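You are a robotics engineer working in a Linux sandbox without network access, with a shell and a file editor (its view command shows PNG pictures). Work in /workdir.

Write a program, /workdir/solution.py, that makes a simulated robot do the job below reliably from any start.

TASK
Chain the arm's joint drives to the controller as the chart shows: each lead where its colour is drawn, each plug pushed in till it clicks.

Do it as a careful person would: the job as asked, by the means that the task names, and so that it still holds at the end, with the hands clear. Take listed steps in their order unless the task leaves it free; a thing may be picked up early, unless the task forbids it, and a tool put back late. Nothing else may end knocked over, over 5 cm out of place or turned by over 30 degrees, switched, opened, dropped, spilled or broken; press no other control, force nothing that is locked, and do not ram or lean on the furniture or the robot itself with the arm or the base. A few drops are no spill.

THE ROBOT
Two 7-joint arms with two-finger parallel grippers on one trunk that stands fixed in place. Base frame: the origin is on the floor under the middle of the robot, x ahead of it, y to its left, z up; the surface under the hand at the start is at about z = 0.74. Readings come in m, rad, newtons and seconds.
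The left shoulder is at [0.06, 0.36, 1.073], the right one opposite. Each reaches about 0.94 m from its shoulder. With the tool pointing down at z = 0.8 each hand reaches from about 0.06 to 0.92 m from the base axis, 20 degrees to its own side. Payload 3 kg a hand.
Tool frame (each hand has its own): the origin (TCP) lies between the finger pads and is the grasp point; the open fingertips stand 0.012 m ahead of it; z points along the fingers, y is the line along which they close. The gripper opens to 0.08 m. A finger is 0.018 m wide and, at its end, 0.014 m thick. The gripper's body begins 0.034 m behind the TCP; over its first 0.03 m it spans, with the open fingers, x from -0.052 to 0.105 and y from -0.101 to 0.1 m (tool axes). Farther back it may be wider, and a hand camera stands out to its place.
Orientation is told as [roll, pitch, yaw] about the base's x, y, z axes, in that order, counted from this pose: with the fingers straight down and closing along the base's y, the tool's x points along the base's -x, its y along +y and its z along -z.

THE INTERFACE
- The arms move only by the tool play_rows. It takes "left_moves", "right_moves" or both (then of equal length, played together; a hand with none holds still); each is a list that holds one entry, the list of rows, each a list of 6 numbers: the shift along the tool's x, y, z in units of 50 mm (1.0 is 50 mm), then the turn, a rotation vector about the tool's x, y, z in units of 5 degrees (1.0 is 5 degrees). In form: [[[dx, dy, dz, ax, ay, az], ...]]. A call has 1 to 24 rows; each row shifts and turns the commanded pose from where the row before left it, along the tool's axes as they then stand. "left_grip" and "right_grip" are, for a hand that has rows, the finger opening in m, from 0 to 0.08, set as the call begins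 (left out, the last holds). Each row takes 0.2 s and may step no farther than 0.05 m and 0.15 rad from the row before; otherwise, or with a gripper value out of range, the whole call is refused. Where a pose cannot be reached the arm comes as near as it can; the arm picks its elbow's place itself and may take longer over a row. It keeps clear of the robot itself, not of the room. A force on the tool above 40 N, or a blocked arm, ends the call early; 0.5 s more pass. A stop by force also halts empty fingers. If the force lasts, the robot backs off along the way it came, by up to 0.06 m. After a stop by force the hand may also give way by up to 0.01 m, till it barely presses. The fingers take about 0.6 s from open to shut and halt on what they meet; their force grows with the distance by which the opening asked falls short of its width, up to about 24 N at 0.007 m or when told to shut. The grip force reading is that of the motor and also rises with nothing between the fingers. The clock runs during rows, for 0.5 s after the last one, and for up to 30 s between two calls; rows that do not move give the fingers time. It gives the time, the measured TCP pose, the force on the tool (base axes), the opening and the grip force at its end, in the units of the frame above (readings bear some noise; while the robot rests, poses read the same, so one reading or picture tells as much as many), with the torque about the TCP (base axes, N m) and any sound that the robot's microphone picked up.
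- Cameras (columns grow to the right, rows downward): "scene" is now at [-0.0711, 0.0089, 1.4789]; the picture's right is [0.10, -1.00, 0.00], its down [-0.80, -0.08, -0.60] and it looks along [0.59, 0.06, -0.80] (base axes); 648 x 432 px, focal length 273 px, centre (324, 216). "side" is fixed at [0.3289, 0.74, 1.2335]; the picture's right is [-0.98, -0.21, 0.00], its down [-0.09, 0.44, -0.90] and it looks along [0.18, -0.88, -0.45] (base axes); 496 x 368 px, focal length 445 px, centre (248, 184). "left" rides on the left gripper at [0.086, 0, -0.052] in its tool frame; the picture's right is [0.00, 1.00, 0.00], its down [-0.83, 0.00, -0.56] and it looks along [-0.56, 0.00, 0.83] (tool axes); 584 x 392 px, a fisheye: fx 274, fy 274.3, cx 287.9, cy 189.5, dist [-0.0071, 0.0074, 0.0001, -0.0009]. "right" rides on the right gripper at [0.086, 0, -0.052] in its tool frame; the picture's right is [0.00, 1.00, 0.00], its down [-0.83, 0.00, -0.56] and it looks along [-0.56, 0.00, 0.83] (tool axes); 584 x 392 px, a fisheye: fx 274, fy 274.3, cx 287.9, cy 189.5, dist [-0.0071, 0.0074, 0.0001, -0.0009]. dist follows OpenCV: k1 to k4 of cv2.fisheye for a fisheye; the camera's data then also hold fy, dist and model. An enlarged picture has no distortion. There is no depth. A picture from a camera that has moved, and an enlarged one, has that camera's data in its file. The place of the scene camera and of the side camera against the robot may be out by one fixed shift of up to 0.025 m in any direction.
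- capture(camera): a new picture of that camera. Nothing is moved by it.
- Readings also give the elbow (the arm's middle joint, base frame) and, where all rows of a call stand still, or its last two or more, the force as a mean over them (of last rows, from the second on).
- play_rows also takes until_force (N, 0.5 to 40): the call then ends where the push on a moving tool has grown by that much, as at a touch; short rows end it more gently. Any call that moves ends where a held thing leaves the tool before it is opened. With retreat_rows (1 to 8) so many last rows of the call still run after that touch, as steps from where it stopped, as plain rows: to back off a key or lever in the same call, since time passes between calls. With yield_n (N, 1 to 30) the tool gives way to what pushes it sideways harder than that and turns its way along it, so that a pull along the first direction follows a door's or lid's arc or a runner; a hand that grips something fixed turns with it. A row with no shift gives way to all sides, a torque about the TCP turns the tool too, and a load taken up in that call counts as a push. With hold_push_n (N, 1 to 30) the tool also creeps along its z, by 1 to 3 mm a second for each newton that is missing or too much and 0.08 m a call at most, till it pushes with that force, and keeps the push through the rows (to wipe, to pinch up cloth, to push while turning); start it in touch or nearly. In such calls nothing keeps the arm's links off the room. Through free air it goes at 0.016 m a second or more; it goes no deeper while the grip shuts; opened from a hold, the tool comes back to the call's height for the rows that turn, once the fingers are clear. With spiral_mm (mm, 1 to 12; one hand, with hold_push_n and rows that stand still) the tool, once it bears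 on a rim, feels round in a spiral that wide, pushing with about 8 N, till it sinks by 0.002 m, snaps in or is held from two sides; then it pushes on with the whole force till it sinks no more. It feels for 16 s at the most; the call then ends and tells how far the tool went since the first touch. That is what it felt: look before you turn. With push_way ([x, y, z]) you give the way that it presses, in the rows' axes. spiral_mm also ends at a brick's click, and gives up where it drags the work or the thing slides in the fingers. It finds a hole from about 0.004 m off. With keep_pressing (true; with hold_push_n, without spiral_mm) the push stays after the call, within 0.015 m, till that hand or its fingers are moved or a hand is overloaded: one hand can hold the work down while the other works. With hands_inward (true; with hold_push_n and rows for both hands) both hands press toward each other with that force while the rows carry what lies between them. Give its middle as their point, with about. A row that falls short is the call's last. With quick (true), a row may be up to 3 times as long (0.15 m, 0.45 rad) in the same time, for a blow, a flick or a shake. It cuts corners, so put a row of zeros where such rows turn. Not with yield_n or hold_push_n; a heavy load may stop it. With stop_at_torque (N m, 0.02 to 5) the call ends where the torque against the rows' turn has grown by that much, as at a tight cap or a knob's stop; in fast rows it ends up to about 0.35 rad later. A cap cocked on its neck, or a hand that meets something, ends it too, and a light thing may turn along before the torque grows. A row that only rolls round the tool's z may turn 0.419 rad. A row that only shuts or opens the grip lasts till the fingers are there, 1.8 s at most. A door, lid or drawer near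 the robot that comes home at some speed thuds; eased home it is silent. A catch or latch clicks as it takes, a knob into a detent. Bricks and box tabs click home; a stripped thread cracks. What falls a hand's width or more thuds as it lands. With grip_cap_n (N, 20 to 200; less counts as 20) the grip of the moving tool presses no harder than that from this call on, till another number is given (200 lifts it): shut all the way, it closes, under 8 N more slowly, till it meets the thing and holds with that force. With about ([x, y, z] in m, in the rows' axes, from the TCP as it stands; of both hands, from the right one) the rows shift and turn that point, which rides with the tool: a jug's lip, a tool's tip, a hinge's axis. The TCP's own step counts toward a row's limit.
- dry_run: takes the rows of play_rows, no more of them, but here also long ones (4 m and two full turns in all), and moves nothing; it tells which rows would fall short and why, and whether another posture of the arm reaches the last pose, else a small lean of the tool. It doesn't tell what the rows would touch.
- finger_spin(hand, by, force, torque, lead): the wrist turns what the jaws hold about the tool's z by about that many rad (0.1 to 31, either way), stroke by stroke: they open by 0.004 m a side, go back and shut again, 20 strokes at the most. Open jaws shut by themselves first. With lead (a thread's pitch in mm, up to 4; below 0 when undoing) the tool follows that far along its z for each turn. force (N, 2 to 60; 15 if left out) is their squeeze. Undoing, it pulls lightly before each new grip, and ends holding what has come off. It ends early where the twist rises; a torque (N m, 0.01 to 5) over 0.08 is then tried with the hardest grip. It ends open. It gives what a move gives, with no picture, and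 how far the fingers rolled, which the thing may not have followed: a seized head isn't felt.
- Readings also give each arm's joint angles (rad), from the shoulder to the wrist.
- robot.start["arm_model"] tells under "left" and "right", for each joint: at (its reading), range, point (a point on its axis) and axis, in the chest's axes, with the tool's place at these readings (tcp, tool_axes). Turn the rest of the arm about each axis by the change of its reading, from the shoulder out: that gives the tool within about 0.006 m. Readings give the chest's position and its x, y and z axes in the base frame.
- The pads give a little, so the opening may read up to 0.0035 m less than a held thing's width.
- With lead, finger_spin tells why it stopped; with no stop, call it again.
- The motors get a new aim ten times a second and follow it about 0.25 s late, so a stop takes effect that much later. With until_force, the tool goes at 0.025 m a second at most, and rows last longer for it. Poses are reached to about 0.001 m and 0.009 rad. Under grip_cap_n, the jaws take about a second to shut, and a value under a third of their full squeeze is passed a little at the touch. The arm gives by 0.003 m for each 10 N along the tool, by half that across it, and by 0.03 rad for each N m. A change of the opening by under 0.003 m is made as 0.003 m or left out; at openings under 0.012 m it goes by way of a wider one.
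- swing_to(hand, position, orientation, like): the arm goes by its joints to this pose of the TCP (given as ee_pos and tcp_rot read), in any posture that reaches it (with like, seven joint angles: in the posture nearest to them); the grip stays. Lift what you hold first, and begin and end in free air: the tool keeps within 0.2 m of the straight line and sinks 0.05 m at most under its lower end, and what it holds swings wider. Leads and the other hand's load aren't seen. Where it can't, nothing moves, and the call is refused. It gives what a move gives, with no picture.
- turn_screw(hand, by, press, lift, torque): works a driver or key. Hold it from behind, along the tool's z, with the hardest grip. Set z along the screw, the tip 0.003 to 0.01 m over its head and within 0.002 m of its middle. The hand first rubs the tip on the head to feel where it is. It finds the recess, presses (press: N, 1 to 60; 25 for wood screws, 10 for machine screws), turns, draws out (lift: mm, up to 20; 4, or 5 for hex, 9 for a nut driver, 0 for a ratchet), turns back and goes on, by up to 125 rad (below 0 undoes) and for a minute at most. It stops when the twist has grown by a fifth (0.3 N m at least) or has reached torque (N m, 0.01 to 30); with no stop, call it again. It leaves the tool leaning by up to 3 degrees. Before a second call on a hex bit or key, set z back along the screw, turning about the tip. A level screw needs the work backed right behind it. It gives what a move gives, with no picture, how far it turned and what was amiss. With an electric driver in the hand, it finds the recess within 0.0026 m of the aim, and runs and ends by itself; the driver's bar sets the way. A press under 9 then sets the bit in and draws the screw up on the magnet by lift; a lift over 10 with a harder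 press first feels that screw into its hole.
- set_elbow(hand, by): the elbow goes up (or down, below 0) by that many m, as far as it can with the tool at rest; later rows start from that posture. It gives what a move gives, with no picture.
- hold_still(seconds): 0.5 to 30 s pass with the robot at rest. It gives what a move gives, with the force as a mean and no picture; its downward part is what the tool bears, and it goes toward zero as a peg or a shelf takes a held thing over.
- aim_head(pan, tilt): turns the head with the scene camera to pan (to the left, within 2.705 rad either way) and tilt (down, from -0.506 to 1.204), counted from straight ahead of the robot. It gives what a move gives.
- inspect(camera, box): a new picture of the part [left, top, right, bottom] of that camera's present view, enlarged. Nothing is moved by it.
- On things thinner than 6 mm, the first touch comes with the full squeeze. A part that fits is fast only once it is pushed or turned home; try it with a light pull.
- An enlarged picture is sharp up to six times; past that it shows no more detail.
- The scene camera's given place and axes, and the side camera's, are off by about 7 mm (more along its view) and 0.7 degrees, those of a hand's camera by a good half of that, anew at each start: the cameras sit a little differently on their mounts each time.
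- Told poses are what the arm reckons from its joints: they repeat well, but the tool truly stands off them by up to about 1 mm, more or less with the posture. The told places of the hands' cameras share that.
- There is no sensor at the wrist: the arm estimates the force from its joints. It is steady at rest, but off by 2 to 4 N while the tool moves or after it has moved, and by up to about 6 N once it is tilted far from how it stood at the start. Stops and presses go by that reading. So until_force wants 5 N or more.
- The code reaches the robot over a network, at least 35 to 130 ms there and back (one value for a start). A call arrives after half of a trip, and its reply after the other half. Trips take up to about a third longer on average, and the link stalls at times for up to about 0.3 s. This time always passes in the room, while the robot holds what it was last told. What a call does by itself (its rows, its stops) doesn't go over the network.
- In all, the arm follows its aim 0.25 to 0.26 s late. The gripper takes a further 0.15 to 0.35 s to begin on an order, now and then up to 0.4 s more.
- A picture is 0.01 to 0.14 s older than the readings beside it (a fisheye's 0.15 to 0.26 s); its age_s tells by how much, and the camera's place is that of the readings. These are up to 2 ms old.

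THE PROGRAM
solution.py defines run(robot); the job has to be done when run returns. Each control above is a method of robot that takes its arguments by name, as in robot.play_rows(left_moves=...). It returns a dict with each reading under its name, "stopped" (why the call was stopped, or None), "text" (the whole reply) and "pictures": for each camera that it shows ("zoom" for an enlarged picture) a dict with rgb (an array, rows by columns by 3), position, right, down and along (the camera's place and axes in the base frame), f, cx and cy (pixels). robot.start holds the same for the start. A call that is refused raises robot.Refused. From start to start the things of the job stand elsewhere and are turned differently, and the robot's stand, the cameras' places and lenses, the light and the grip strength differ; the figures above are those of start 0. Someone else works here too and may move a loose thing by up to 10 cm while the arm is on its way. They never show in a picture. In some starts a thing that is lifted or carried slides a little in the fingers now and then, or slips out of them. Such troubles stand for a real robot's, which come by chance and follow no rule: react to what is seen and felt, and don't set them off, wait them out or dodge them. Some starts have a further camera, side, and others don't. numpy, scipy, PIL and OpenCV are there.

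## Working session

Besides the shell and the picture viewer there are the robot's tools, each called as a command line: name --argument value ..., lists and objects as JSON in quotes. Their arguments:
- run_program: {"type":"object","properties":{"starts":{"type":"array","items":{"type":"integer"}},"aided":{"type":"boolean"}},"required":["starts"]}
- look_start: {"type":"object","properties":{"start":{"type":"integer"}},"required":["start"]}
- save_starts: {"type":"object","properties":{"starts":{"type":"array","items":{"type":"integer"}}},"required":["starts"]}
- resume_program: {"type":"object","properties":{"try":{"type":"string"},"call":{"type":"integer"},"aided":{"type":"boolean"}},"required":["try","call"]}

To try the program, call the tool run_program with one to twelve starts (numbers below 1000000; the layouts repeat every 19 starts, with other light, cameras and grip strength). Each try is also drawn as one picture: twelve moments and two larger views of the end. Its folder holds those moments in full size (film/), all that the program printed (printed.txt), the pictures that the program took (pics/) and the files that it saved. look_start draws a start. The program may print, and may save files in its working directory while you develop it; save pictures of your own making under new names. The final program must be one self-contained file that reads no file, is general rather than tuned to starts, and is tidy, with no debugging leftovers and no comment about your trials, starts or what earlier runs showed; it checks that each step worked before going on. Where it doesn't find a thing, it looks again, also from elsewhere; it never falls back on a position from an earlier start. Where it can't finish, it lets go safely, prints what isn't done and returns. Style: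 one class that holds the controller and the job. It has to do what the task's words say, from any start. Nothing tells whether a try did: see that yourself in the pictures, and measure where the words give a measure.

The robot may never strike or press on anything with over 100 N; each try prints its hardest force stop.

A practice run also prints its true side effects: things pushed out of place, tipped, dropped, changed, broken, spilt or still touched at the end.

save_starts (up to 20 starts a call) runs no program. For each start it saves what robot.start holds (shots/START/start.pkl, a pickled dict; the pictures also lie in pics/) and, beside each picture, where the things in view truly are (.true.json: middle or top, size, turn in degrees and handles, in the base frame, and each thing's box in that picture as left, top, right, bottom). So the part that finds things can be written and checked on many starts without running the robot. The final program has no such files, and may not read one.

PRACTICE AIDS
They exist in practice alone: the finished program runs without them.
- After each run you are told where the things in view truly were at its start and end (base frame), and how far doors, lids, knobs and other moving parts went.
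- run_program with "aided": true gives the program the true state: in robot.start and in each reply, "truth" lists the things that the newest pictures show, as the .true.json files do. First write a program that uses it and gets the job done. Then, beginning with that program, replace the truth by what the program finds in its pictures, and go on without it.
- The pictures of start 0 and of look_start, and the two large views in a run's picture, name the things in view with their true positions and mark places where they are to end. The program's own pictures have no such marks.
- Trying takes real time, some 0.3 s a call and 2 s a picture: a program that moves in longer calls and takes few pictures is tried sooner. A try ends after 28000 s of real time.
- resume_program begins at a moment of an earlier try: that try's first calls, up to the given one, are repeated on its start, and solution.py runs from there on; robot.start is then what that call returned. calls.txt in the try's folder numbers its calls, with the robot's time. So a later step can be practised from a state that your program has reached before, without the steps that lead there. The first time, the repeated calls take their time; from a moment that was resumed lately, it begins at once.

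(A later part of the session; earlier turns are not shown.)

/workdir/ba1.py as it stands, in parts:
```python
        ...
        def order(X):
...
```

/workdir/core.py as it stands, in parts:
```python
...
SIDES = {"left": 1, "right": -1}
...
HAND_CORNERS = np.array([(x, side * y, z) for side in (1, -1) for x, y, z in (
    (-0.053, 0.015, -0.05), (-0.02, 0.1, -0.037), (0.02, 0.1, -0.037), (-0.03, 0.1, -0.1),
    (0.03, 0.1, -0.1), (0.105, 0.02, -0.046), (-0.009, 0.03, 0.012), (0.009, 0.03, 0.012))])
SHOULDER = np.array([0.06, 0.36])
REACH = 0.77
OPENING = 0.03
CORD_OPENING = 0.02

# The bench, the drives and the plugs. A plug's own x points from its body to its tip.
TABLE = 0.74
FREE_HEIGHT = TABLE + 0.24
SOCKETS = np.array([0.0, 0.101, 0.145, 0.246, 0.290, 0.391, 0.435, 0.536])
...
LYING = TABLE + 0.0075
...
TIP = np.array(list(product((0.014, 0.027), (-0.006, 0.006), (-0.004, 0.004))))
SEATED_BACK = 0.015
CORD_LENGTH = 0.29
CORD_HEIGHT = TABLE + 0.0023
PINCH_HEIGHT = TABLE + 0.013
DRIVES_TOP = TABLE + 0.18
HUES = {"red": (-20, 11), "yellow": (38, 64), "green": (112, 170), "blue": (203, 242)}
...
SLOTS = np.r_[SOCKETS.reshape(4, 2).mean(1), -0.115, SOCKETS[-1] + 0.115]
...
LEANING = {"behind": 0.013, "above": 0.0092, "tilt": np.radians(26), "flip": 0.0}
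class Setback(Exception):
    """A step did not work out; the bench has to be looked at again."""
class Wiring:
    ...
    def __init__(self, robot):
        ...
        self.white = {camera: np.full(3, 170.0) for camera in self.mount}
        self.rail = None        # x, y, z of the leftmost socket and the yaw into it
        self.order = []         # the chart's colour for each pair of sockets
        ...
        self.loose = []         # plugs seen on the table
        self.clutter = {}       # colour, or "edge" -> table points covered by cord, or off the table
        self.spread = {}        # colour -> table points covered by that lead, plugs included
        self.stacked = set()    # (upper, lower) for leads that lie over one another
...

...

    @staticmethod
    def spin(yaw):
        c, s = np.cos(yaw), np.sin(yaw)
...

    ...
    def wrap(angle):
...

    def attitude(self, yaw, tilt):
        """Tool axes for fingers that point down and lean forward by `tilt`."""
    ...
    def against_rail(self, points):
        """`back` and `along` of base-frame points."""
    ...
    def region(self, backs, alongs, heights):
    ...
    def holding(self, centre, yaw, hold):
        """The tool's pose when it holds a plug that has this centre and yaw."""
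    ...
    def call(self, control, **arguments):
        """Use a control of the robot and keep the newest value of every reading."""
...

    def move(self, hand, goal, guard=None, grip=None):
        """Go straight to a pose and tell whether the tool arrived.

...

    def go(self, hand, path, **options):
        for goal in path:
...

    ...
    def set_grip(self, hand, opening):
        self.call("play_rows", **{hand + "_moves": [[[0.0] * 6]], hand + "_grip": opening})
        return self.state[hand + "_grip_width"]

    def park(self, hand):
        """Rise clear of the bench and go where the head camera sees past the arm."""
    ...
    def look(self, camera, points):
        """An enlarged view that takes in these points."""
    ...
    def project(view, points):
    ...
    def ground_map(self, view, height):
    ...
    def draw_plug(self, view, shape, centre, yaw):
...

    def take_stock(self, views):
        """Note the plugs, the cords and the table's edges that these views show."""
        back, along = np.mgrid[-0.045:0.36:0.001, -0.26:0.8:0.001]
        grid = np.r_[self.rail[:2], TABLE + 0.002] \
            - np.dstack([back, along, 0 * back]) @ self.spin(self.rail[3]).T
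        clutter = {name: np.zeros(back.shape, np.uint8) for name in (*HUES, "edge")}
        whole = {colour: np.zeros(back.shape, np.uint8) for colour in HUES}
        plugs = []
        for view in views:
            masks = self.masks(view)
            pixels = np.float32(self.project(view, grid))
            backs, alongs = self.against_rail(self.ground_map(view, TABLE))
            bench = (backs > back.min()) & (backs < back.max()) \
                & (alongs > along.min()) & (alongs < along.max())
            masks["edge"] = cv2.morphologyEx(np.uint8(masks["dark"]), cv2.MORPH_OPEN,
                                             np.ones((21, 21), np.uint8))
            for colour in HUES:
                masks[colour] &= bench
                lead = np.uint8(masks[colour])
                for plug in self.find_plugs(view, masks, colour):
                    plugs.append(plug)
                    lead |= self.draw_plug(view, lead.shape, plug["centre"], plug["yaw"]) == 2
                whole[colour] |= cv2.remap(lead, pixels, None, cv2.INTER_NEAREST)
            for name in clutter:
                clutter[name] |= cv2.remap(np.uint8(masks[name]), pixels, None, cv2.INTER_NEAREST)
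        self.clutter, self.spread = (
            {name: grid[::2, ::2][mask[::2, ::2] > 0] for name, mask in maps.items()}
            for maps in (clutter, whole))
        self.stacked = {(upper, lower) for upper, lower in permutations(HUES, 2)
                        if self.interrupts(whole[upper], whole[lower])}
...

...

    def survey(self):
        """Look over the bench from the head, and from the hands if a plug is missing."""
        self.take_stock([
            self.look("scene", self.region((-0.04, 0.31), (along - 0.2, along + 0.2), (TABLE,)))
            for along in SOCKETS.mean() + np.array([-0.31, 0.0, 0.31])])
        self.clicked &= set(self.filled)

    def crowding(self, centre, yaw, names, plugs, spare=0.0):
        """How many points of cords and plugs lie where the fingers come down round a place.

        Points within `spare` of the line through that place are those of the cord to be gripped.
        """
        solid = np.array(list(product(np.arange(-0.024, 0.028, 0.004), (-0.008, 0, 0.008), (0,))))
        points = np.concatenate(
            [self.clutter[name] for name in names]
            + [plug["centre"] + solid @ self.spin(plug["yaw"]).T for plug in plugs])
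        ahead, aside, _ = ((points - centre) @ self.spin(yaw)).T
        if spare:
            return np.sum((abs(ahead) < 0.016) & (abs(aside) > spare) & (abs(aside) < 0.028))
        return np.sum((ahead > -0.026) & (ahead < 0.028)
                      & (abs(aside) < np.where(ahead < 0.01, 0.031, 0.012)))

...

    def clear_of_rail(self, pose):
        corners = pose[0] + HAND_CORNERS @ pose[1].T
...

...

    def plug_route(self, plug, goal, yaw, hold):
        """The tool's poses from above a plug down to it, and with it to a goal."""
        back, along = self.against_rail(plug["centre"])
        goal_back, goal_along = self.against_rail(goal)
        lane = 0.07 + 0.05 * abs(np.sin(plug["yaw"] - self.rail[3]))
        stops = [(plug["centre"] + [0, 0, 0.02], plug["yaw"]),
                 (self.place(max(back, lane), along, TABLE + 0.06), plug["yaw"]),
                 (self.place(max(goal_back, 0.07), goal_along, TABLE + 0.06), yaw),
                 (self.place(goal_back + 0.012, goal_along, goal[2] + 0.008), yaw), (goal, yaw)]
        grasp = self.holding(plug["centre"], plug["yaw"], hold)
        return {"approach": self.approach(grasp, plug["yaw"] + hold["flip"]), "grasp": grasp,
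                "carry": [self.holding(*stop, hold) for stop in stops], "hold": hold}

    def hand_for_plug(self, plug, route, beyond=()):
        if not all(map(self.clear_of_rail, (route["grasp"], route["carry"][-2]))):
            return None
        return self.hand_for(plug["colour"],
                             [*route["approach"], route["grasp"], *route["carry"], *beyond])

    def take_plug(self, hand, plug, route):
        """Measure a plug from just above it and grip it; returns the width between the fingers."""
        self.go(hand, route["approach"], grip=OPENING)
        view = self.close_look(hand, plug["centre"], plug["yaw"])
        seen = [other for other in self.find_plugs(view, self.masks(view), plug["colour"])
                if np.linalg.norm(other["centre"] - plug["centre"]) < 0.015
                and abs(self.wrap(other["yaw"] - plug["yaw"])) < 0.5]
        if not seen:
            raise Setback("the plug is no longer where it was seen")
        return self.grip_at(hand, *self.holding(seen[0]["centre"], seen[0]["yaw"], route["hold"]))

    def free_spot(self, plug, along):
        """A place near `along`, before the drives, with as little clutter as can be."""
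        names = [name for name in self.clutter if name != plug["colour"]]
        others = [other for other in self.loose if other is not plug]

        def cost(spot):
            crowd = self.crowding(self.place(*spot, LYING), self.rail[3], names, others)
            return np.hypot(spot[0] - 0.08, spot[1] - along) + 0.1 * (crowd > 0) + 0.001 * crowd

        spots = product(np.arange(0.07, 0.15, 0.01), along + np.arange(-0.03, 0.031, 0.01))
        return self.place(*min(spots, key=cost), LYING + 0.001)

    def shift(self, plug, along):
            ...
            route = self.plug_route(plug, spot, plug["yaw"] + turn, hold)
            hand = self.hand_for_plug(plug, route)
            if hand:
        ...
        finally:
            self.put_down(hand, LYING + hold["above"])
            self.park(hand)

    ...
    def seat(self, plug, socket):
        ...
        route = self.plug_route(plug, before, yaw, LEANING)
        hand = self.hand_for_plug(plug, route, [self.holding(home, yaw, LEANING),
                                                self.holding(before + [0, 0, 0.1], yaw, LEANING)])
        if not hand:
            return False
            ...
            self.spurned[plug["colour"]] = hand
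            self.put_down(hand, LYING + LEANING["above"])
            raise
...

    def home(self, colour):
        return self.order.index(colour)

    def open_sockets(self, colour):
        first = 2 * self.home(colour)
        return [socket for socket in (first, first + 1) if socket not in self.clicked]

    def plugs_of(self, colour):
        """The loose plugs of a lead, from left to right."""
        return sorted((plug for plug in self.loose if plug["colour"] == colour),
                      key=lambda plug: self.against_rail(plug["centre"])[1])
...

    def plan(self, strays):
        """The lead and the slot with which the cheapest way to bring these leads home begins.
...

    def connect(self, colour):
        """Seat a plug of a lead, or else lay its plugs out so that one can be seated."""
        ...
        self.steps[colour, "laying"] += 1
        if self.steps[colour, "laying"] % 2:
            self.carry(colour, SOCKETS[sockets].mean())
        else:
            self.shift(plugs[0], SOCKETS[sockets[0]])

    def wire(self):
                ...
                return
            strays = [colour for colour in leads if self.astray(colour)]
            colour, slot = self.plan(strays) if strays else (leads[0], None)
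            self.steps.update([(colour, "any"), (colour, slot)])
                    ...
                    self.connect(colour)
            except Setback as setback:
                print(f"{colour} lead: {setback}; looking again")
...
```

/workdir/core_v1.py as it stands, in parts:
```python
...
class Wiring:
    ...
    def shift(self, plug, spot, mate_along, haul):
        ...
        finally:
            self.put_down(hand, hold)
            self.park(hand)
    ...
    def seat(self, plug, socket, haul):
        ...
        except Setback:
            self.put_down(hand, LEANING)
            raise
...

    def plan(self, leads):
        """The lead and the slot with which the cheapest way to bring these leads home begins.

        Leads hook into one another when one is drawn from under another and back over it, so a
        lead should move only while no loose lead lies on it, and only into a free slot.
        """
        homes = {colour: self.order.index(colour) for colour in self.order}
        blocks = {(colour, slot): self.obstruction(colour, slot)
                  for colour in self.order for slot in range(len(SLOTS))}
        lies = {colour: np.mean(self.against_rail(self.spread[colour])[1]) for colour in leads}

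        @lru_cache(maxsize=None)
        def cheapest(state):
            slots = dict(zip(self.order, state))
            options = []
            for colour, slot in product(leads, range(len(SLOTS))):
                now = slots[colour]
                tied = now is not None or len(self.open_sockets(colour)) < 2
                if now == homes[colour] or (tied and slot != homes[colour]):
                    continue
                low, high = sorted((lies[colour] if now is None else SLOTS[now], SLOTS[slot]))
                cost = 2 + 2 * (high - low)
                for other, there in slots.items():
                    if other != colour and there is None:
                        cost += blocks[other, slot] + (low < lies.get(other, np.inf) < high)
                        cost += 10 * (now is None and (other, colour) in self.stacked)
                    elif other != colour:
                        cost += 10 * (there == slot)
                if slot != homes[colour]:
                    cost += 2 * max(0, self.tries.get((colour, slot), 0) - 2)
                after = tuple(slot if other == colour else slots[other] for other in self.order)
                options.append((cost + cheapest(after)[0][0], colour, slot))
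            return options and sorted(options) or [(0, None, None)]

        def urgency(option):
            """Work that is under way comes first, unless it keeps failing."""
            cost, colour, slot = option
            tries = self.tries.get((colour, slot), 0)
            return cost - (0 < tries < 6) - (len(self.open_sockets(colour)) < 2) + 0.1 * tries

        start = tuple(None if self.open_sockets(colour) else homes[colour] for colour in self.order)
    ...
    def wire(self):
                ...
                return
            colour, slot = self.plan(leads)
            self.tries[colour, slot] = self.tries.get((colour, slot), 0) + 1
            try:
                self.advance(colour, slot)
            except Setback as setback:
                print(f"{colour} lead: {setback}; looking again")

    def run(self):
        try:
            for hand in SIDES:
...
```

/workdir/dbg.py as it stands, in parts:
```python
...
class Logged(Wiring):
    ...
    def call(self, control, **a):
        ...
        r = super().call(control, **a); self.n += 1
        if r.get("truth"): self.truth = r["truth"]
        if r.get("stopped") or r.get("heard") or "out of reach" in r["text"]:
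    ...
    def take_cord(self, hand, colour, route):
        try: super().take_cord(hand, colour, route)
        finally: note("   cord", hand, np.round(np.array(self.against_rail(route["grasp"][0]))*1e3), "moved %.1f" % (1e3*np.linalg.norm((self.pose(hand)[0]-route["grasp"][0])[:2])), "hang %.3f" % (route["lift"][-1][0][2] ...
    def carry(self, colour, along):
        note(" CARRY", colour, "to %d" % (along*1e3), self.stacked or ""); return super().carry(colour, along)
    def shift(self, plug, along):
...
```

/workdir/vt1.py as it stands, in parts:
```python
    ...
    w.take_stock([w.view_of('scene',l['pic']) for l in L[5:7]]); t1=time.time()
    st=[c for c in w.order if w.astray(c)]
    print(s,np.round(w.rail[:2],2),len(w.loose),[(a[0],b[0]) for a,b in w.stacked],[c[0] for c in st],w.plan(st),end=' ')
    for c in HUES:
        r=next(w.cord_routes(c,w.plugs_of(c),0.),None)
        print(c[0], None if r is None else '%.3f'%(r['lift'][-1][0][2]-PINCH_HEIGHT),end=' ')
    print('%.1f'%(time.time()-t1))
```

View /workdir/view/m1.png

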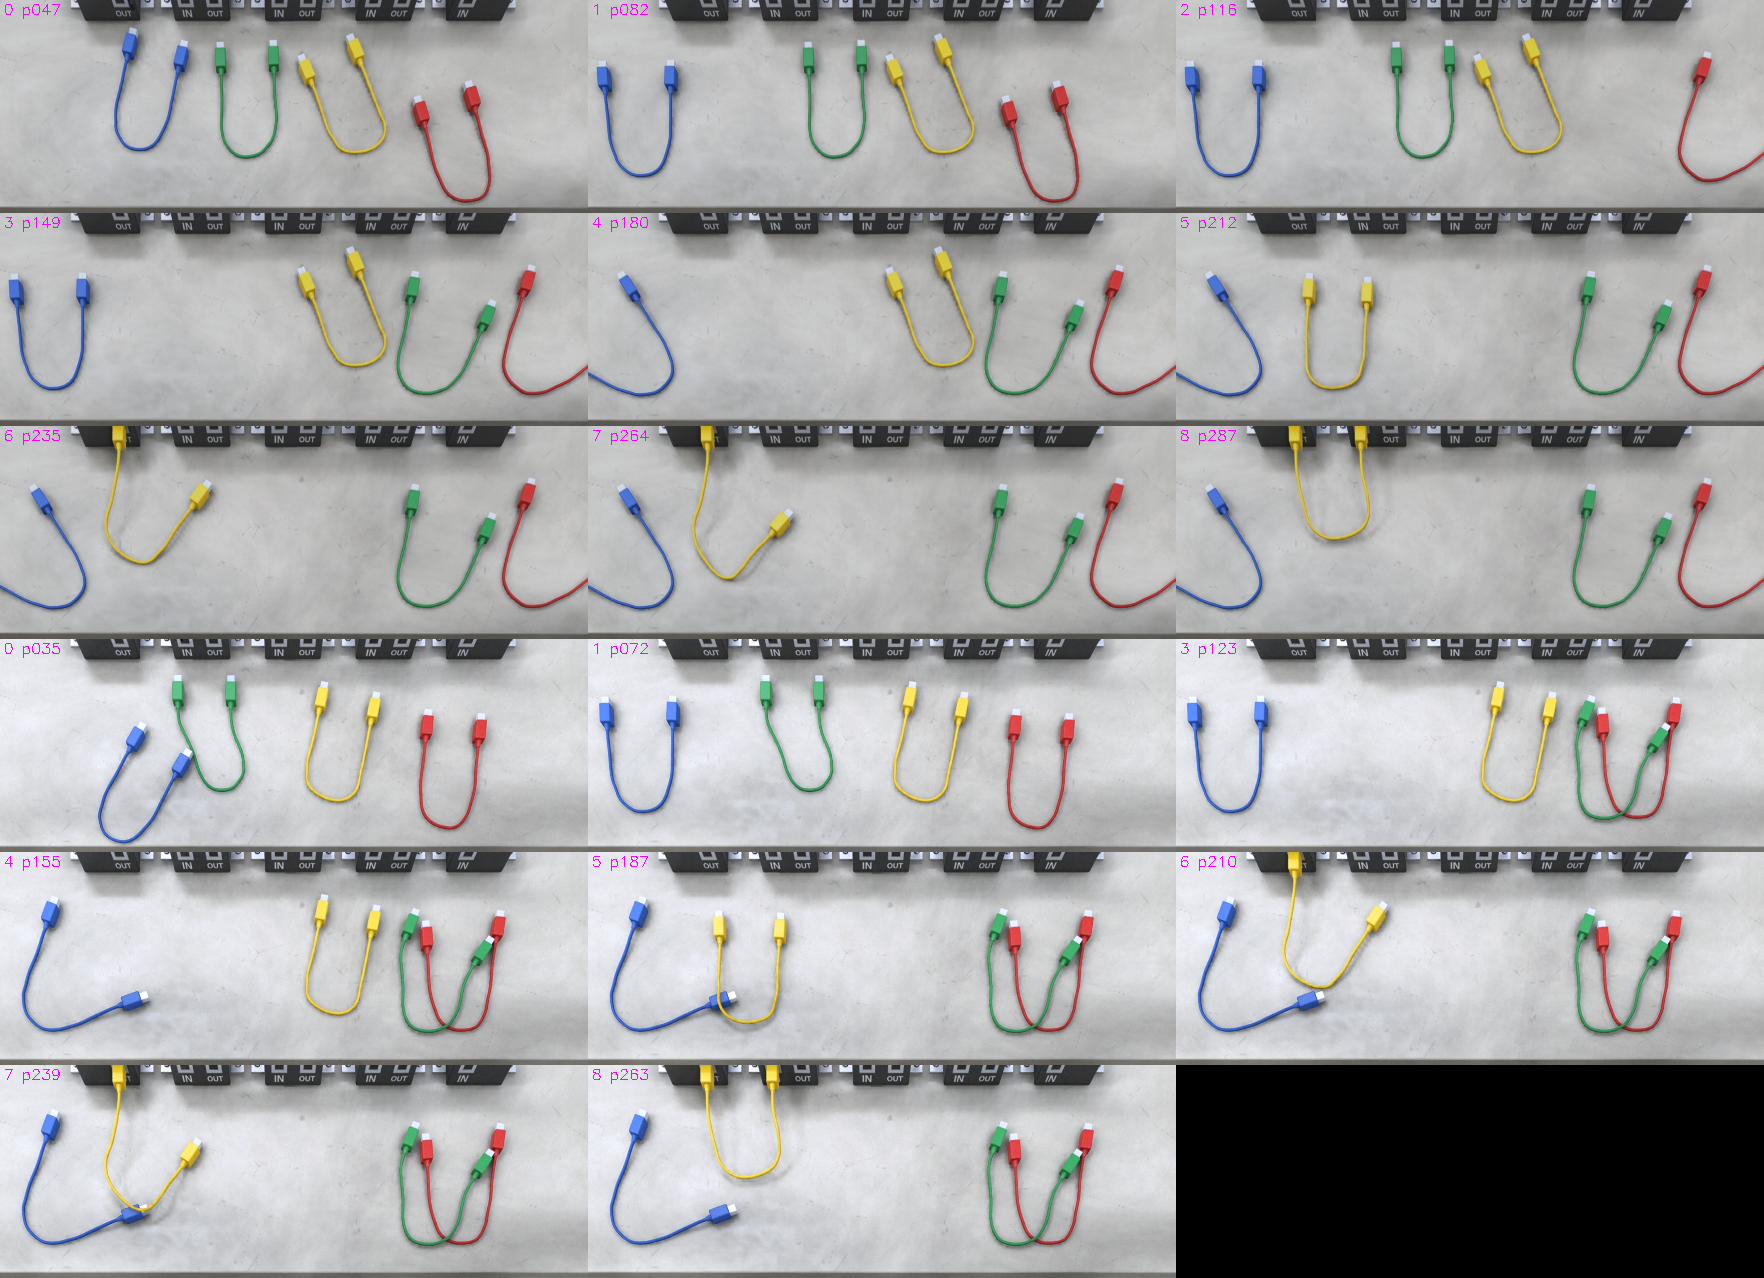

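```bash
cd /workdir && grep -n -E '^ *(7[4-9]|8[0-2]|12[5-9]|13[0-2])[ .:]' runs/016_start0/calls.txt | cut -c1-260 | head -20; head -3 runs/016_start0/calls.txt | cut -c1-200; cat kin.py; python3 - <<'EOF'
import pickle,numpy as np,json,glob
s=pickle.load(open('shots/0/start.pkl','rb'))
for j in s['arm_model']['left']['joints'] if 'joints' in s['arm_model']['left'] else s['arm_model']['left']: print(j)
print(s['arm_model']['left'].keys())
print(json.load(open(glob.glob('shots/1/pics/*side.true.json')[0])).__repr__()[:700])
EOF
```

```text
74:74 112.9 s inspect
75:75 113.4 s dry_run
76:76 118.2 s play_rows
77:77 119.6 s play_rows
78:78 120.7 s hold_still
79:79 120.8 s inspect
80:80 121.8 s play_rows
81:81 124.1 s play_rows
82:82 125.3 s play_rows
125:125 221.7 s play_rows
126:126 225.1 s play_rows
127:127 225.1 s inspect
128:128 225.2 s inspect
129:129 225.3 s inspect
130:130 225.8 s dry_run
131:131 232.2 s play_rows
132:132 233.5 s play_rows
1 4.3 s play_rows
2 7.1 s play_rows
3 7.9 s swing_to
from lib0 import *
from scipy.optimize import least_squares
st=pickle.load(open('shots/0/start.pkl','rb'))
def fk(h,q):
    m=st['arm_model'][h]; R=np.eye(3); t=np.zeros(3); ax=[];pts=[]
    for a,p,d in zip(np.array(m['axis']),np.array(m['point']),q-np.array(m['at'])):
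        a=a/np.linalg.norm(a)
        ax.append(R@a); pts.append(R@p+t)
        K=np.array([[0,-a[2],a[1]],[a[2],0,-a[0]],[-a[1],a[0],0]]); Q=np.eye(3)+np.sin(d)*K+(1-np.cos(d))*K@K
        t=t+R@(p-Q@p); R=R@Q
    return R@m['tcp']+t+[0,0,1.073],R@np.array(m['tool_axes']).T,np.array(ax),np.array(pts)+[0,0,1.073]
def ik(h,p,R,q):
    rg=np.array(st['arm_model'][h]['range']); q=np.array(q,float)
    for i in range(60):
        P,Q,ax,pts=fk(h,q)
        e=np.r_[p-P,.3*Rot.from_matrix(R@Q.T).as_rotvec()]
        J=np.r_[np.cross(ax,P-pts).T,.3*ax.T]
        Ji=J.T@np.linalg.inv(J@J.T+1e-4*np.eye(6))
        push=np.exp(-(q-rg[:,0])/.25)-np.exp(-(rg[:,1]-q)/.25)
        dq=Ji@e+(np.eye(7)-Ji@J)@push*(.3 if i<50 else 0)
        q=np.clip(q+dq/max(1,np.abs(dq).max()/.3),rg[:,0],rg[:,1])
    return q,np.linalg.norm(e),np.minimum(q-rg[:,0],rg[:,1]-q).min(),pts[3]
if __name__=="__main__":
    np.set_printoptions(precision=2,suppress=True,linewidth=160)
    q0=st['arm_model']['left']['at']
    for yaw,z in ((0,.782),(-30,.757),(30,.757),(-70,.757),(70,.757)):
        print('yaw',yaw,'   y=',np.arange(.55,-.36,-.1))
        for x in (.35,.4,.45,.5,.6,.7):
            row=[]
            for y in np.arange(.55,-.36,-.1):
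                best=-1
                for sd in ([0.6,.6,-.6,2.2,-1,0,1],[-.6,.6,.6,2.2,1,0,-1],q0):
                    q,e,m,el=ik('left',np.array([x,y,z]),ori(yaw,25),sd)
                    if e<.002 and m>best: best=m;bq=q;bel=el
                row.append('  --      ' if best<0 else '%.2f/%.2f '%(best,bel[2]))
            print(x,*row)
at
range
point
axis
slides
tcp
tool_axes
dict_keys(['at', 'range', 'point', 'axis', 'slides', 'tcp', 'tool_axes'])
{'time_s': 0.0, 'things': [{'name': 'network lead', 'centre': [0.465, -0.089, 0.743], 'corners': [[0.412, -0.09, 0.742], [0.453, -0.143, 0.742], [0.548, -0.077, 0.747], [0.495, -0.011, 0.747]], 'top_z': 0.748, 'box': [256, 215, 326, 236]}, {'name': 'network plug', 'centre': [0.514, 0.004, 0.747], 'size': [0.017, 0.015, 0.052], 'yaw': -51.0, 'tilt': 90, 'foot_top_z': [0.74, 0.755], 'box': [237, 229, 266, 241]}, {'name': 'network plug', 'centre': [0.567, -0.062, 0.747], 'size': [0.017, 0.015, 0.052], 'yaw': -51.0, 'tilt': 90, 'foot_top_z': [0.74, 0.755], 'box': [230, 212, 256, 223]}, {'name': 'network lead', 'centre': [0.389, 0.17, 0.743], 'corners': [[0.336, 0.161, 0.742], [0.365, 0.119, 0.74
```

```bash
cd /workdir && python3 - <<'EOF'
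import pickle,numpy as np,json,glob
np.set_printoptions(precision=3,suppress=True,linewidth=170)
m=pickle.load(open('shots/0/start.pkl','rb'))['arm_model']['left']
for k in ('at','range','point','axis','tcp'): print(k,np.array(m[k]).tolist())
for s in range(19):
    T=[]
    for f in glob.glob(f'shots/{s}/pics/*.true.json'):
        for q in json.load(open(f))['things']:
            if q['name']=='network plug' and not any(np.linalg.norm(np.array(q['centre'])-t[0])<.003 for t in T): T.append((np.array(q['centre']),q['yaw']))
    A=[]
    for i,(c,y) in enumerate(T):
        for d,z in T[:i]:
            u=np.array([np.cos(np.radians(y+90)),np.sin(np.radians(y+90)),0])
            if abs(y-z)<=2 and abs(np.linalg.norm(c-d)-.084)<.003 and abs(u@(c-d))<.004: A.append(np.r_[((c+d)/2-.15*u)[:2],y+90])
    A=sorted(A,key=lambda a:-a[1])
    print(s,len(T),*['(%.2f %.2f y%d L%.2f R%.2f)'%(*a,np.hypot(a[0]-.06,a[1]-.36),np.hypot(a[0]-.06,a[1]+.36)) for a in A])
EOF
```

```text
at [0.3091, 0.02164, 0.07016, 2.04256, -0.00175, 1.07739, 0.37978]
range [[-2.86234, 2.86234], [-1.72788, 1.72788], [-2.86234, 2.86234], [0.10472, 3.03687], [-2.86234, 2.86234], [-0.57596, 3.12414], [-3.64774, 2.07694]]
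point [[0.06, 0.36, 0.0], [0.06, 0.36, 0.0], [0.0665, 0.3579, 0.3159], [0.1432, 0.3274, 0.3141], [0.4936, 0.1876, 0.2049], [0.4936, 0.1876, 0.2049], [0.5753, 0.1549, 0.0979]]
axis [[0.0, 0.0, -1.0], [0.3041, 0.9526, 0.0], [-0.0207, 0.0066, -0.9998], [0.3702, 0.929, -0.0015], [-0.8179, 0.3267, 0.4737], [0.3709, 0.9287, 0.0], [0.0, 0.0, 1.0]]
tcp [0.5753, 0.1549, -0.0021]
0 8 (0.33 0.26 y-30 L0.29 R0.67) (0.40 0.11 y0 L0.42 R0.58) (0.39 -0.09 y-11 L0.55 R0.42) (0.34 -0.27 y-5 L0.69 R0.30)
1 8 (0.45 0.24 y-33 L0.41 R0.72) (0.35 0.14 y37 L0.36 R0.57) (0.42 -0.12 y39 L0.61 R0.43) (0.40 -0.27 y23 L0.72 R0.35)
2 8 (0.44 0.32 y-29 L0.39 R0.78) (0.49 0.16 y-30 L0.48 R0.68) (0.49 0.02 y-33 L0.55 R0.58) (0.37 -0.04 y-25 L0.51 R0.45)
3 8 (0.31 0.33 y-5 L0.26 R0.73) (0.31 0.13 y2 L0.34 R0.56) (0.23 0.02 y-5 L0.38 R0.42) (0.28 -0.17 y7 L0.57 R0.29)
4 8 (0.33 0.09 y-5 L0.38 R0.53) (0.35 -0.06 y2 L0.51 R0.42) (0.46 -0.15 y3 L0.65 R0.45) (0.39 -0.34 y34 L0.78 R0.33)
5 8 (0.46 0.23 y-14 L0.42 R0.71) (0.44 0.04 y2 L0.50 R0.55) (0.45 -0.15 y23 L0.64 R0.44) (0.37 -0.32 y17 L0.75 R0.32)
6 8 (0.49 0.19 y17 L0.46 R0.70) (0.49 0.03 y5 L0.54 R0.58) (0.44 -0.17 y12 L0.65 R0.42) (0.45 -0.30 y1 L0.77 R0.39)
7 8 (0.26 0.26 y-4 L0.22 R0.65) (0.26 0.13 y-28 L0.30 R0.53) (0.27 -0.05 y-27 L0.46 R0.38) (0.30 -0.37 y26 L0.77 R0.24)
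8 8 (0.25 0.15 y-6 L0.29 R0.54) (0.33 0.07 y-12 L0.40 R0.51) (0.35 -0.11 y-16 L0.56 R0.38) (0.21 -0.21 y3 L0.59 R0.21)
9 8 (0.41 0.06 y9 L0.46 R0.54) (0.30 0.02 y-1 L0.42 R0.45) (0.41 -0.12 y-3 L0.59 R0.42) (0.33 -0.17 y-9 L0.59 R0.33)
10 8 (0.38 0.18 y-16 L0.36 R0.63) (0.48 0.12 y-15 L0.49 R0.64) (0.42 -0.06 y3 L0.55 R0.46) (0.48 -0.26 y28 L0.75 R0.43)
11 8 (0.45 0.28 y11 L0.40 R0.75) (0.45 0.13 y-14 L0.45 R0.62) (0.46 -0.09 y1 L0.60 R0.48) (0.44 -0.32 y36 L0.78 R0.38)
12 8 (0.38 0.13 y30 L0.39 R0.59) (0.42 0.10 y-8 L0.44 R0.58) (0.42 -0.00 y-33 L0.51 R0.51) (0.38 -0.31 y19 L0.74 R0.33)
13 8 (0.41 0.25 y13 L0.37 R0.71) (0.40 0.06 y-3 L0.45 R0.54) (0.37 -0.21 y-4 L0.65 R0.34)
14 8 (0.21 0.30 y9 L0.16 R0.67) (0.34 0.25 y4 L0.30 R0.67) (0.37 0.02 y0 L0.46 R0.49) (0.29 -0.18 y20 L0.59 R0.29)
15 8 (0.33 0.11 y-28 L0.37 R0.55) (0.35 -0.15 y9 L0.59 R0.36) (0.33 -0.32 y13 L0.73 R0.27)
16 8 (0.30 0.25 y-5 L0.27 R0.65) (0.35 0.07 y14 L0.41 R0.52) (0.35 -0.12 y31 L0.56 R0.38) (0.35 -0.29 y29 L0.71 R0.30)
17 8 (0.36 0.17 y33 L0.36 R0.61) (0.33 0.10 y-12 L0.37 R0.54) (0.36 -0.05 y-14 L0.51 R0.43) (0.40 -0.16 y-23 L0.62 R0.39)
18 8 (0.48 -0.01 y-20 L0.56 R0.55) (0.47 -0.21 y5 L0.70 R0.44)
```

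```bash
cd /workdir && python3 - <<'EOF'
s=open('core.py').read()
def rep(a,b,n=1):
    global s
    assert s.count(a)==n,(s.count(a),a)
    s=s.replace(a,b)
def between(a,b,new):
    global s
    i=s.index(a); j=s.index(b,i); s=s[:i]+new+s[j:]

rep('''SHOULDER = np.array([0.06, 0.36])
REACH = 0.77
''','''SHOULDERS = {"left": np.array([0.06, 0.36]), "right": np.array([0.06, -0.36])}
NEAREST, FARTHEST = 0.275, 0.775
''')
rep('PINCH_HEIGHT = TABLE + 0.013\n','PINCH_HEIGHT = TABLE + 0.0133\n')
rep('CORD_OPENING = 0.02\n','CORD_OPENING = 0.018\n')
rep('\nOPENING = 0.03\n','\nOPENING = 0.028\n')
rep('''        self.clutter = {}       # colour, or "edge" -> table points covered by cord, or off the table
''','''        self.cords = {}         # colour -> table points covered by that lead's cord
''')
between('    def move(self','    def go(self','''    def move(self, hand, goal, guard=None, grip=None, step=None):
        """Go straight to a pose and tell whether the tool arrived.

        With `guard` the move is slow and ends where it meets that force.
        """
        options = {} if grip is None else {hand + "_grip": grip}
        if guard:
            options["until_force"] = guard
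        pace = (step or 0.01, 0.08) if guard else (0.035, 0.12)
        shortfalls = 0
        while shortfalls < 2:
            rows = self.rows(self.pose(hand), goal, *pace)
            self.call("play_rows", **{hand + "_moves": [rows[:24]]}, **options)
            short = "out of reach" in self.state["text"]
            shortfalls += short
            if self.state["stopped"] or (len(rows) <= 24 and not short):
                break
        place, axes = self.pose(hand)
        askew = Rotation.from_matrix(axes.T @ goal[1]).magnitude()
        return np.linalg.norm(place - goal[0]) < (0.004 if guard else 0.008) and askew < 0.06

''')
between('    def take_stock(','    @staticmethod\n    def interrupts','''    def take_stock(self, views):
        """Note the plugs and the cords that these views show."""
        back, along = np.mgrid[-0.045:0.37:0.001, -0.28:0.82:0.001]
        grid = np.r_[self.rail[:2], CORD_HEIGHT] \\
            - np.dstack([back, along, 0 * back]) @ self.spin(self.rail[3]).T
        cords, whole = ({colour: np.zeros(back.shape, np.uint8) for colour in HUES} for _ in "12")
        plugs = []
        for view in views:
            masks = self.masks(view)
            pixels = np.float32(self.project(view, grid))
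            backs, alongs = self.against_rail(self.ground_map(view, TABLE))
            bench = (backs > back.min()) & (backs < back.max()) \\
                & (alongs > along.min()) & (alongs < along.max())
            for colour in HUES:
                masks[colour] &= bench
                lead = np.uint8(masks[colour])
                for plug in self.find_plugs(view, masks, colour):
                    plugs.append(plug)
                    lead |= self.draw_plug(view, lead.shape, plug["centre"], plug["yaw"]) == 2
                whole[colour] |= cv2.remap(lead, pixels, None, cv2.INTER_NEAREST)
                cords[colour] |= cv2.remap(np.uint8(masks[colour]), pixels, None, cv2.INTER_NEAREST)
        self.cords, self.spread = (
            {colour: grid[::2, ::2][mask[::2, ::2] > 0] for colour, mask in maps.items()}
            for maps in (cords, whole))
        self.stacked = {(upper, lower) for upper, lower in permutations(HUES, 2)
                        if self.interrupts(whole[upper], whole[lower])}
        self.sort_plugs(plugs)

''')
between('    def survey(','    def crowding(','''    def survey(self):
        """Look over the bench from the head, and from the hands too if a plug is missing."""
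        views = [self.look("scene", self.region((-0.04, 0.34), (along - 0.2, along + 0.2), (TABLE,)))
                 for along in SOCKETS.mean() + np.array([-0.32, 0.0, 0.32])]
        self.take_stock(views)
        if len(self.loose) + len(self.clicked | set(self.filled)) < len(SOCKETS) \\
                and self.steps["search"] < 4:
            self.steps["search"] += 1
            for hand, alongs in (("left", (-0.12, 0.14)), ("right", (0.66, 0.4))):
                for along in alongs:
                    over = self.place(0.12, along, TABLE + 0.28), self.attitude(self.rail[3], -0.45)
                    if self.move(hand, over):
                        frame = self.region((0.0, 0.3), (along - 0.18, along + 0.18), (TABLE,))
                        views.append(self.look(hand, frame))
                self.park(hand)
            self.take_stock(views)
        for colour in self.order:
            if len(self.plugs_of(colour)) > len(self.open_sockets(colour)):
                self.clicked -= set(self.sockets_of(colour)) - set(self.filled)

''')
s=s.replace('self.clutter','self.cords')
rep('(abs(aside) > spare) & (abs(aside) < 0.028))','(abs(aside) > spare) & (abs(aside) < 0.026))')
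rep('(abs(ahead) < 0.016)','(abs(ahead) < 0.013)')
rep('np.where(ahead < 0.01, 0.031, 0.012)','np.where(ahead < 0.005, 0.029, 0.012)')
between('    def clear_of_rail(','    def plug_route(','''    def intrusion(self, pose):
        """How far a pose would have to be drawn back for the hand to keep off the drives."""
        corners = pose[0] + HAND_CORNERS @ pose[1].T
        back, along = self.against_rail(corners)
        if along.max() < -0.1 or along.min() > SOCKETS[-1] + 0.1:
            return 0.0
        limit = np.where(corners[:, 2] < DRIVES_TOP, 0.008, -0.1)
        for socket in self.filled:
            limit[(corners[:, 2] < self.rail[2] + 0.012)
                  & (abs(along - SOCKETS[socket]) < 0.025)] = 0.045
        return max(0.0, np.max(limit - back))

    def eased(self, hand, place, yaw):
        """A pose in the air: upright, but leaning where the arm cannot fold any tighter."""
        out = place[:2] - SHOULDERS[hand]
        lean = np.clip((0.335 - np.linalg.norm(out)) / 0.2, 0,
                       min(0.5, 0.1 + 10 * (place[2] - PINCH_HEIGHT)))
        axis = np.array([-out[1], out[0], 0]) / np.linalg.norm(out)
        axes = Rotation.from_rotvec(lean * axis).as_matrix() @ self.attitude(yaw, 0)
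        return place - self.intrusion((place, axes)) * self.spin(self.rail[3])[:, 0], axes

    @staticmethod
    def strain(hand, places):
        """By how much these places lie outside the ring that a hand works in; below 0 inside."""
        distances = np.linalg.norm(np.array(places)[:, :2] - SHOULDERS[hand], axis=1)
        return max(NEAREST - distances.min(), distances.max() - FARTHEST)

    def hands_for(self, colour, places):
        """The hands that may reach these places: the best placed first, unless it last failed."""
        return sorted((hand for hand in SIDES if self.strain(hand, places) < 0.08),
                      key=lambda hand: (hand == self.spurned.get(colour), self.strain(hand, places)))

    def close_look(self, hand, centre, yaw):
        frame = np.array(list(product((-0.05, 0.05), (-0.05, 0.05), (0,))))
        return self.look(hand, centre + frame @ self.spin(yaw).T)

    def grip_at(self, hand, place, axes):
        """Come down gently and shut the fingers; returns the width between them."""
        self.go(hand, [(place + [0, 0, 0.008], axes)], guard=8)
        self.go(hand, [(place, axes)], guard=8, step=0.002)
        return self.set_grip(hand, 0.0)

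    def holds(self, hand):
        return 0.002 < self.state[hand + "_grip_width"] < CORD_OPENING - 0.001

    # --------------------------------------------------------- carrying by the cord

    def cord_route(self, hand, middle, yaw, heading, hang, along):
        """The tool's poses to peel a cord off the table and lay it out before the drives.

        Both ways are arcs round the plugs' tips, so that the cord stays taut and drags little.
        """
        turn = self.wrap(self.rail[3] - heading)
        pinch = np.r_[middle[:2], PINCH_HEIGHT]
        span = min(hang, 0.185)
        arc = [(np.sin(angle), hang * np.cos(angle)) for angle in np.radians([0, 15, 35, 60, 80])]
        lift = [pinch + self.spin(heading) @ [0.9 * span * (1 - sine), 0, rise]
                for sine, rise in arc[::-1]]
        lay = [self.place(LAY_BACK + (span + 0.012) * sine, along, PINCH_HEIGHT + rise)
               for sine, rise in (*arc, (1.0, 0.004))]
        high = PINCH_HEIGHT + hang + 0.045
        return {
            "approach": [self.eased(hand, pinch + [0, 0, rise], yaw) for rise in (0.23, 0.09)],
            "grasp": (pinch, self.attitude(yaw, 0)), "yaw": yaw,
            "lift": [self.eased(hand, place, yaw) for place in (*lift, np.r_[lift[-1][:2], high])],
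            "travel": [self.eased(hand, self.place(0.11, aside, high), yaw + share * turn)
                       for aside, share in ((self.against_rail(lift[-1])[1], 0.5), (along, 1))],
            "lay": [self.eased(hand, place, yaw + turn) for place in lay]}

    def cord_routes(self, colour, along):
        """Hands and routes that may serve to lay a lead's loose plugs out, best first."""
        plugs = self.plugs_of(colour)
        whole = len(self.open_sockets(colour)) == 2
        tried = []
        for length, middle, yaw in self.cord_holds(colour, plugs, CORD_LENGTH / 2 if whole else 0.07):
            if any(np.linalg.norm(middle - other) < 0.02 for other in tried) \\
                    or self.intrusion((np.r_[middle[:2], PINCH_HEIGHT], self.attitude(yaw, 0))):
                continue
            tried.append(middle)
            toward = np.mean([plug["centre"] for plug in plugs], axis=0) - middle
            across = self.spin(yaw)[:, 1]
            toward += whole * np.copysign(0.03, toward @ across) * across
            heading = np.arctan2(toward[1], toward[0])
            hang = max(length, CORD_LENGTH - length) + 0.033 if whole else length + 0.042
            turn = self.wrap(self.rail[3] - heading)
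            for hand in self.hands_for(colour, [middle, self.place(LAY_BACK, along, TABLE)]):
                for start in sorted(self.wrap(yaw + np.array([0, np.pi])),
                                    key=lambda start: abs(start + turn / 2 + 0.5 * SIDES[hand])):
                    if max(abs(start), abs(start + turn)) < 2.6:
                        yield hand, self.cord_route(hand, middle, start, heading, hang, along)

    def take_cord(self, hand, colour, route):
        """Measure a cord from just above it and grip it."""
        self.go(hand, route["approach"], grip=CORD_OPENING)
        place, axes = route["grasp"]
        view = self.close_look(hand, place, route["yaw"])
        strand = self.strand(self.ground_map(view, CORD_HEIGHT)[self.masks(view)[colour]], place)
        if not strand or abs(np.sin(strand[1] - route["yaw"])) > 0.35:
            raise Setback("the cord is no longer where it was seen")
        place = np.r_[strand[0][:2], PINCH_HEIGHT]
        self.go(hand, [self.eased(hand, place + [0, 0, 0.04], route["yaw"])])
        if not 0.002 < self.grip_at(hand, place, axes) < 0.006:
            raise Setback("the grip missed the cord")

    def carry(self, colour, along):
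        """Lift a lead by its cord and lay its loose plugs at a place, facing the drives.

        Tells whether a hand could try that.
        """
        for hand, route in islice(self.cord_routes(colour, along), 8):
            path = [*route["lift"], *route["travel"], *route["lay"]]
            if self.reaches(hand, [*route["approach"], route["grasp"], *path]):
                break
        else:
            return False
        way_back = []
        try:
            self.take_cord(hand, colour, route)
            for stage, guard in (("lift", 10), ("travel", None), ("lay", 10)):
                for pose in route[stage]:
                    way_back.insert(0, self.pose(hand))
                    self.go(hand, [pose], guard=guard)
                    if not self.holds(hand):
                        raise Setback("the cord slipped from the fingers")
        except Setback:
            self.spurned[colour] = hand
            if self.holds(hand) and self.pose(hand)[0][2] > TABLE + 0.06:
                for pose in way_back:
                    self.move(hand, pose, guard=10)
            raise
        finally:
            self.set_grip(hand, CORD_OPENING)
            self.park(hand)
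        return True

    # --------------------------------------------------------- carrying by a plug

''')
between('    def plug_route(','    def free_spot(','''    def plug_route(self, plug, goal, yaw, hold):
        """The tool's poses from above a plug down to it, and with it to a goal."""
        back, along = self.against_rail(plug["centre"])
        goal_back, goal_along = self.against_rail(goal)
        lane = 0.06 + 0.05 * abs(np.sin(plug["yaw"] - self.rail[3]))
        stops = [(plug["centre"] + [0, 0, 0.02], plug["yaw"]),
                 (self.place(max(back, lane), along, TABLE + 0.055), plug["yaw"]),
                 (self.place(max(goal_back, 0.06), goal_along, TABLE + 0.055), yaw),
                 (self.place(goal_back + 0.012, goal_along, goal[2] + 0.008), yaw), (goal, yaw)]
        place, axes = self.holding(plug["centre"], plug["yaw"], hold)
        above = np.r_[place[:2], FREE_HEIGHT], self.attitude(plug["yaw"] + hold["flip"], 0)
        return {"approach": [above, (place + [0, 0, 0.09], axes)], "grasp": (place, axes),
                "carry": [self.holding(*stop, hold) for stop in stops], "hold": hold}

    def hand_for(self, colour, route, beyond=()):
        """A hand that can follow a plug's route without touching the drives, or None."""
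        if self.intrusion(route["grasp"]) or self.intrusion(route["carry"][-2]):
            return None
        path = [*route["approach"], route["grasp"], *route["carry"], *beyond]
        wrists = [place - 0.2 * axes[:, 2] for place, axes in path]
        return next((hand for hand in self.hands_for(colour, wrists) if self.reaches(hand, path)),
                    None)

    def take_plug(self, hand, plug, route):
        """Measure a plug from just above it and grip it; returns the width between the fingers."""
        self.go(hand, route["approach"], grip=OPENING)
        view = self.close_look(hand, plug["centre"], plug["yaw"])
        seen = [other for other in self.find_plugs(view, self.masks(view), plug["colour"])
                if np.linalg.norm(other["centre"] - plug["centre"]) < 0.015
                and abs(self.wrap(other["yaw"] - plug["yaw"])) < 0.5]
        if not seen:
            raise Setback("the plug is no longer where it was seen")
        place, axes = self.holding(seen[0]["centre"], seen[0]["yaw"], route["hold"])
        self.go(hand, [(place + [0, 0, 0.04], axes)])
        return self.grip_at(hand, place, axes)

    def put_down(self, hand, hold):
        """Lower the plug in the hand, if there is one, till it lies on the table; let go."""
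        place, axes = self.pose(hand)
        if self.holds(hand):
            self.move(hand, (np.r_[place[:2], LYING + hold["above"] + 0.001], axes), guard=6)
        self.set_grip(hand, OPENING)

''')
rep('hand = self.hand_for_plug(plug, route)','hand = self.hand_for(plug["colour"], route)')
rep('''        hand = self.hand_for_plug(plug, route, [self.holding(home, yaw, LEANING),
                                                self.holding(before + [0, 0, 0.1], yaw, LEANING)])
''','''        hand = self.hand_for(plug["colour"], route, [
            self.holding(place, yaw, LEANING) for place in (home, before + [0, 0, 0.1])])
''')
rep('self.put_down(hand, LYING + hold["above"])','self.put_down(hand, hold)')
rep('self.put_down(hand, LYING + LEANING["above"])','self.put_down(hand, LEANING)')
rep('''        return 0.002 < self.state[hand + "_grip_width"] < CORD_OPENING - 0.001
''','''        """Whether the fingers are shut on something."""
        return self.shut[hand] and self.state[hand + "_grip_width"] > 0.002
''')
rep('''        return self.state[hand + "_grip_width"]

    def park''','''        self.shut[hand] = opening == 0
        return self.state[hand + "_grip_width"]

    def park''')
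rep('''        self.rail = None ''','''        self.shut = {hand: False for hand in SIDES}
        self.rail = None ''')
rep('SEATED_BACK = 0.015\n','SEATED_BACK = 0.015\nLAY_BACK = 0.03\n')
between('    def home(self','    def plugs_of(','''    def home(self, colour):
        return self.order.index(colour)

    def sockets_of(self, colour):
        return [2 * self.home(colour), 2 * self.home(colour) + 1]

    def open_sockets(self, colour):
        return [socket for socket in self.sockets_of(colour) if socket not in self.clicked]

''')
between('    def plan(self','    def connect(','''    def plan(self, leads):
        """The lead and the slot with which the cheapest way to bring these leads home begins.

        A lead should be lifted only while no other lies on it, and be laid only in a free slot
        that the same hand reaches.
        """
        movable = [colour for colour in leads if len(self.open_sockets(colour)) == 2]
        strays = [colour for colour in movable if self.astray(colour)]
        blocks = {(colour, slot): self.obstruction(colour, slot)
                  for colour in self.order for slot in range(len(SLOTS))}

        @lru_cache(maxsize=None)
        def effort(colour, now, slot):
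            if now is None:
                holds = self.cord_holds(colour, self.plugs_of(colour), CORD_LENGTH / 2)
                start = holds[0][1] if holds else self.plugs_of(colour)[0]["centre"]
            else:
                start = self.place(LAY_BACK + 0.19, SLOTS[now], TABLE)
            ends = [start, self.place(LAY_BACK, SLOTS[slot], TABLE)]
            strain = min(self.strain(hand, ends) for hand in SIDES)
            return 2 + np.linalg.norm(ends[1] - start) + 200 * max(0, strain) \\
                + 2 * self.steps[colour, slot]

        @lru_cache(maxsize=None)
        def cheapest(state):
            slots = dict(zip(self.order, state))
            if all(colour not in strays if now is None else now == self.home(colour)
                   for colour, now in slots.items()):
                return 0, None, None
            options = []
            for colour, slot in product(movable, range(len(SLOTS))):
                now = slots[colour]
                if now is not None and (now == self.home(colour) or slot != self.home(colour)):
                    continue
                cost = effort(colour, now, slot)
                for other, there in slots.items():
                    if other != colour and there is None:
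                        cost += blocks[other, slot]
                        cost += 10 * (now is None and (other, colour) in self.stacked)
                    elif other != colour:
                        cost += 10 * (there == slot)
                after = tuple(slot if other == colour else slots[other] for other in self.order)
                options.append((cost + cheapest(after)[0], colour, slot))
            return min(options)

        return cheapest((None,) * len(self.order))[1:]

    def bring(self, colour, slot):
        """Carry a lead to a slot; if no hand can, draw it part of the way by a plug."""
        if not self.carry(colour, SLOTS[slot]):
            plugs = self.plugs_of(colour)
            plug = plugs[self.steps[colour, "any"] % len(plugs)]
            along = self.against_rail(plug["centre"])[1]
            self.shift(plug, np.clip(SLOTS[slot], along - 0.1, along + 0.1))

''')
rep('''        if self.steps[colour, "laying"] % 2:
            self.carry(colour, SOCKETS[sockets].mean())
        else:
            self.shift(plugs[0], SOCKETS[sockets[0]])
''','''        by_cord = self.steps[colour, "laying"] % 2 == len(sockets) - 1
        if not (by_cord and self.carry(colour, SOCKETS[sockets].mean())):
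            self.shift(plugs[0], SOCKETS[sockets[0]])
''')
between('            strays = [colour for colour in leads if self.astray(colour)]\n            colour, slot','            except Setback as setback','''            colour, slot = self.plan(leads)
            colour = colour or leads[0]
            self.steps.update([(colour, "any"), (colour, slot)])
            try:
                if slot is None:
                    self.connect(colour)
                else:
                    self.bring(colour, slot)
''')
open('core.py','w').write(s)

d=open('dbg.py').read()
d=d.replace('''        if r.get("truth"): self.truth''','''        with open("calls.log", "a") as f: _print(self.n, control, {k: (len(v[0]) if k.endswith("moves") else v) for k, v in a.items()}, r["text"][:900].replace("\\n", " | "), file=f)
        if r.get("truth"): self.truth''')
d=d.replace('''        note(" CARRY", colour, "to %d" % (along*1e3), self.stacked or ""); return super().carry(colour, along)''','''        note(" CARRY", colour, "to %d" % (along*1e3), self.stacked or ""); r = super().carry(colour, along)
        if not r: note("   no hand")
        return r
    def reaches(self, hand, path):
        r = super().reaches(hand, path)
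        if not r: note("   dry-"+hand[0])
        return r''')
d=d.replace('route["lift"][-1][0][2]','route["lift"][-2][0][2]')
open('dbg.py','w').write(d)
EOF
sed -i 's/st=\[c for c in w.order if w.astray(c)\]/st=w.order/; s/w.cord_routes(c,w.plugs_of(c),0.)/w.cord_routes(c,SLOTS[w.home(c)])/; s/r\[.lift.\]\[-1\]/r[1]["lift"][-2]/; s/print(c\[0\], None/print(c[0], r and r[0][0], None/' vt1.py; python3 vt1.py; cat core.py dbg.py > solution.py
```

```text
0 [0.6  0.24] 8 [] ['y', 'b', 'r', 'g'] ('red', 5) r l 0.178 y l 0.178 g r 0.179 b r 0.179 0.6
1 [0.67 0.3 ] 8 [('b', 'g')] ['y', 'b', 'r', 'g'] ('blue', 4) r r 0.178 y l 0.178 g r 0.195 b l 0.178 0.7
2 [0.7 0.3] 8 [] ['y', 'b', 'r', 'g'] ('yellow', 4) r r 0.178 y l 0.181 g r 0.179 b l 0.179 0.7
3 [0.53 0.39] 8 [] ['y', 'b', 'r', 'g'] ('green', 4) r l 0.178 y l 0.178 g r 0.178 b r 0.178 0.7
4 [0.66 0.24] 8 [] ['y', 'b', 'r', 'g'] ('yellow', 4) r r 0.178 y l 0.178 g r 0.178 b l 0.178 0.7
5 [0.68 0.23] 8 [] ['y', 'b', 'r', 'g'] ('red', 5) r r 0.178 y l 0.178 g r 0.178 b l 0.179 0.7
6 [0.74 0.23] 8 [] ['y', 'b', 'r', 'g'] ('blue', 4) r r 0.178 y l 0.178 g r 0.178 b l 0.178 0.8
7 [0.54 0.23] 8 [] ['y', 'b', 'r', 'g'] ('red', 5) r r 0.178 y l 0.179 g r 0.179 b r 0.178 0.6
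8 [0.6 0.2] 8 [('r', 'y'), ('b', 'g')] ['y', 'b', 'r', 'g'] ('blue', 5) r l 0.178 y l 0.228 g r 0.178 b r 0.178 0.7
9 [0.62 0.19] 8 [('r', 'y'), ('b', 'g')] ['y', 'b', 'r', 'g'] ('blue', 4) r r 0.180 y l 0.179 g r 0.205 b r 0.179 0.9
10 [0.72 0.3 ] 8 [('b', 'g')] ['y', 'b', 'r', 'g'] ('blue', 4) r r 0.179 y l 0.178 g r 0.202 b l 0.178 0.8
11 [0.69 0.3 ] 8 [] ['y', 'b', 'r', 'g'] ('blue', 4) r r 0.179 y l 0.178 g r 0.179 b l 0.178 0.7
```

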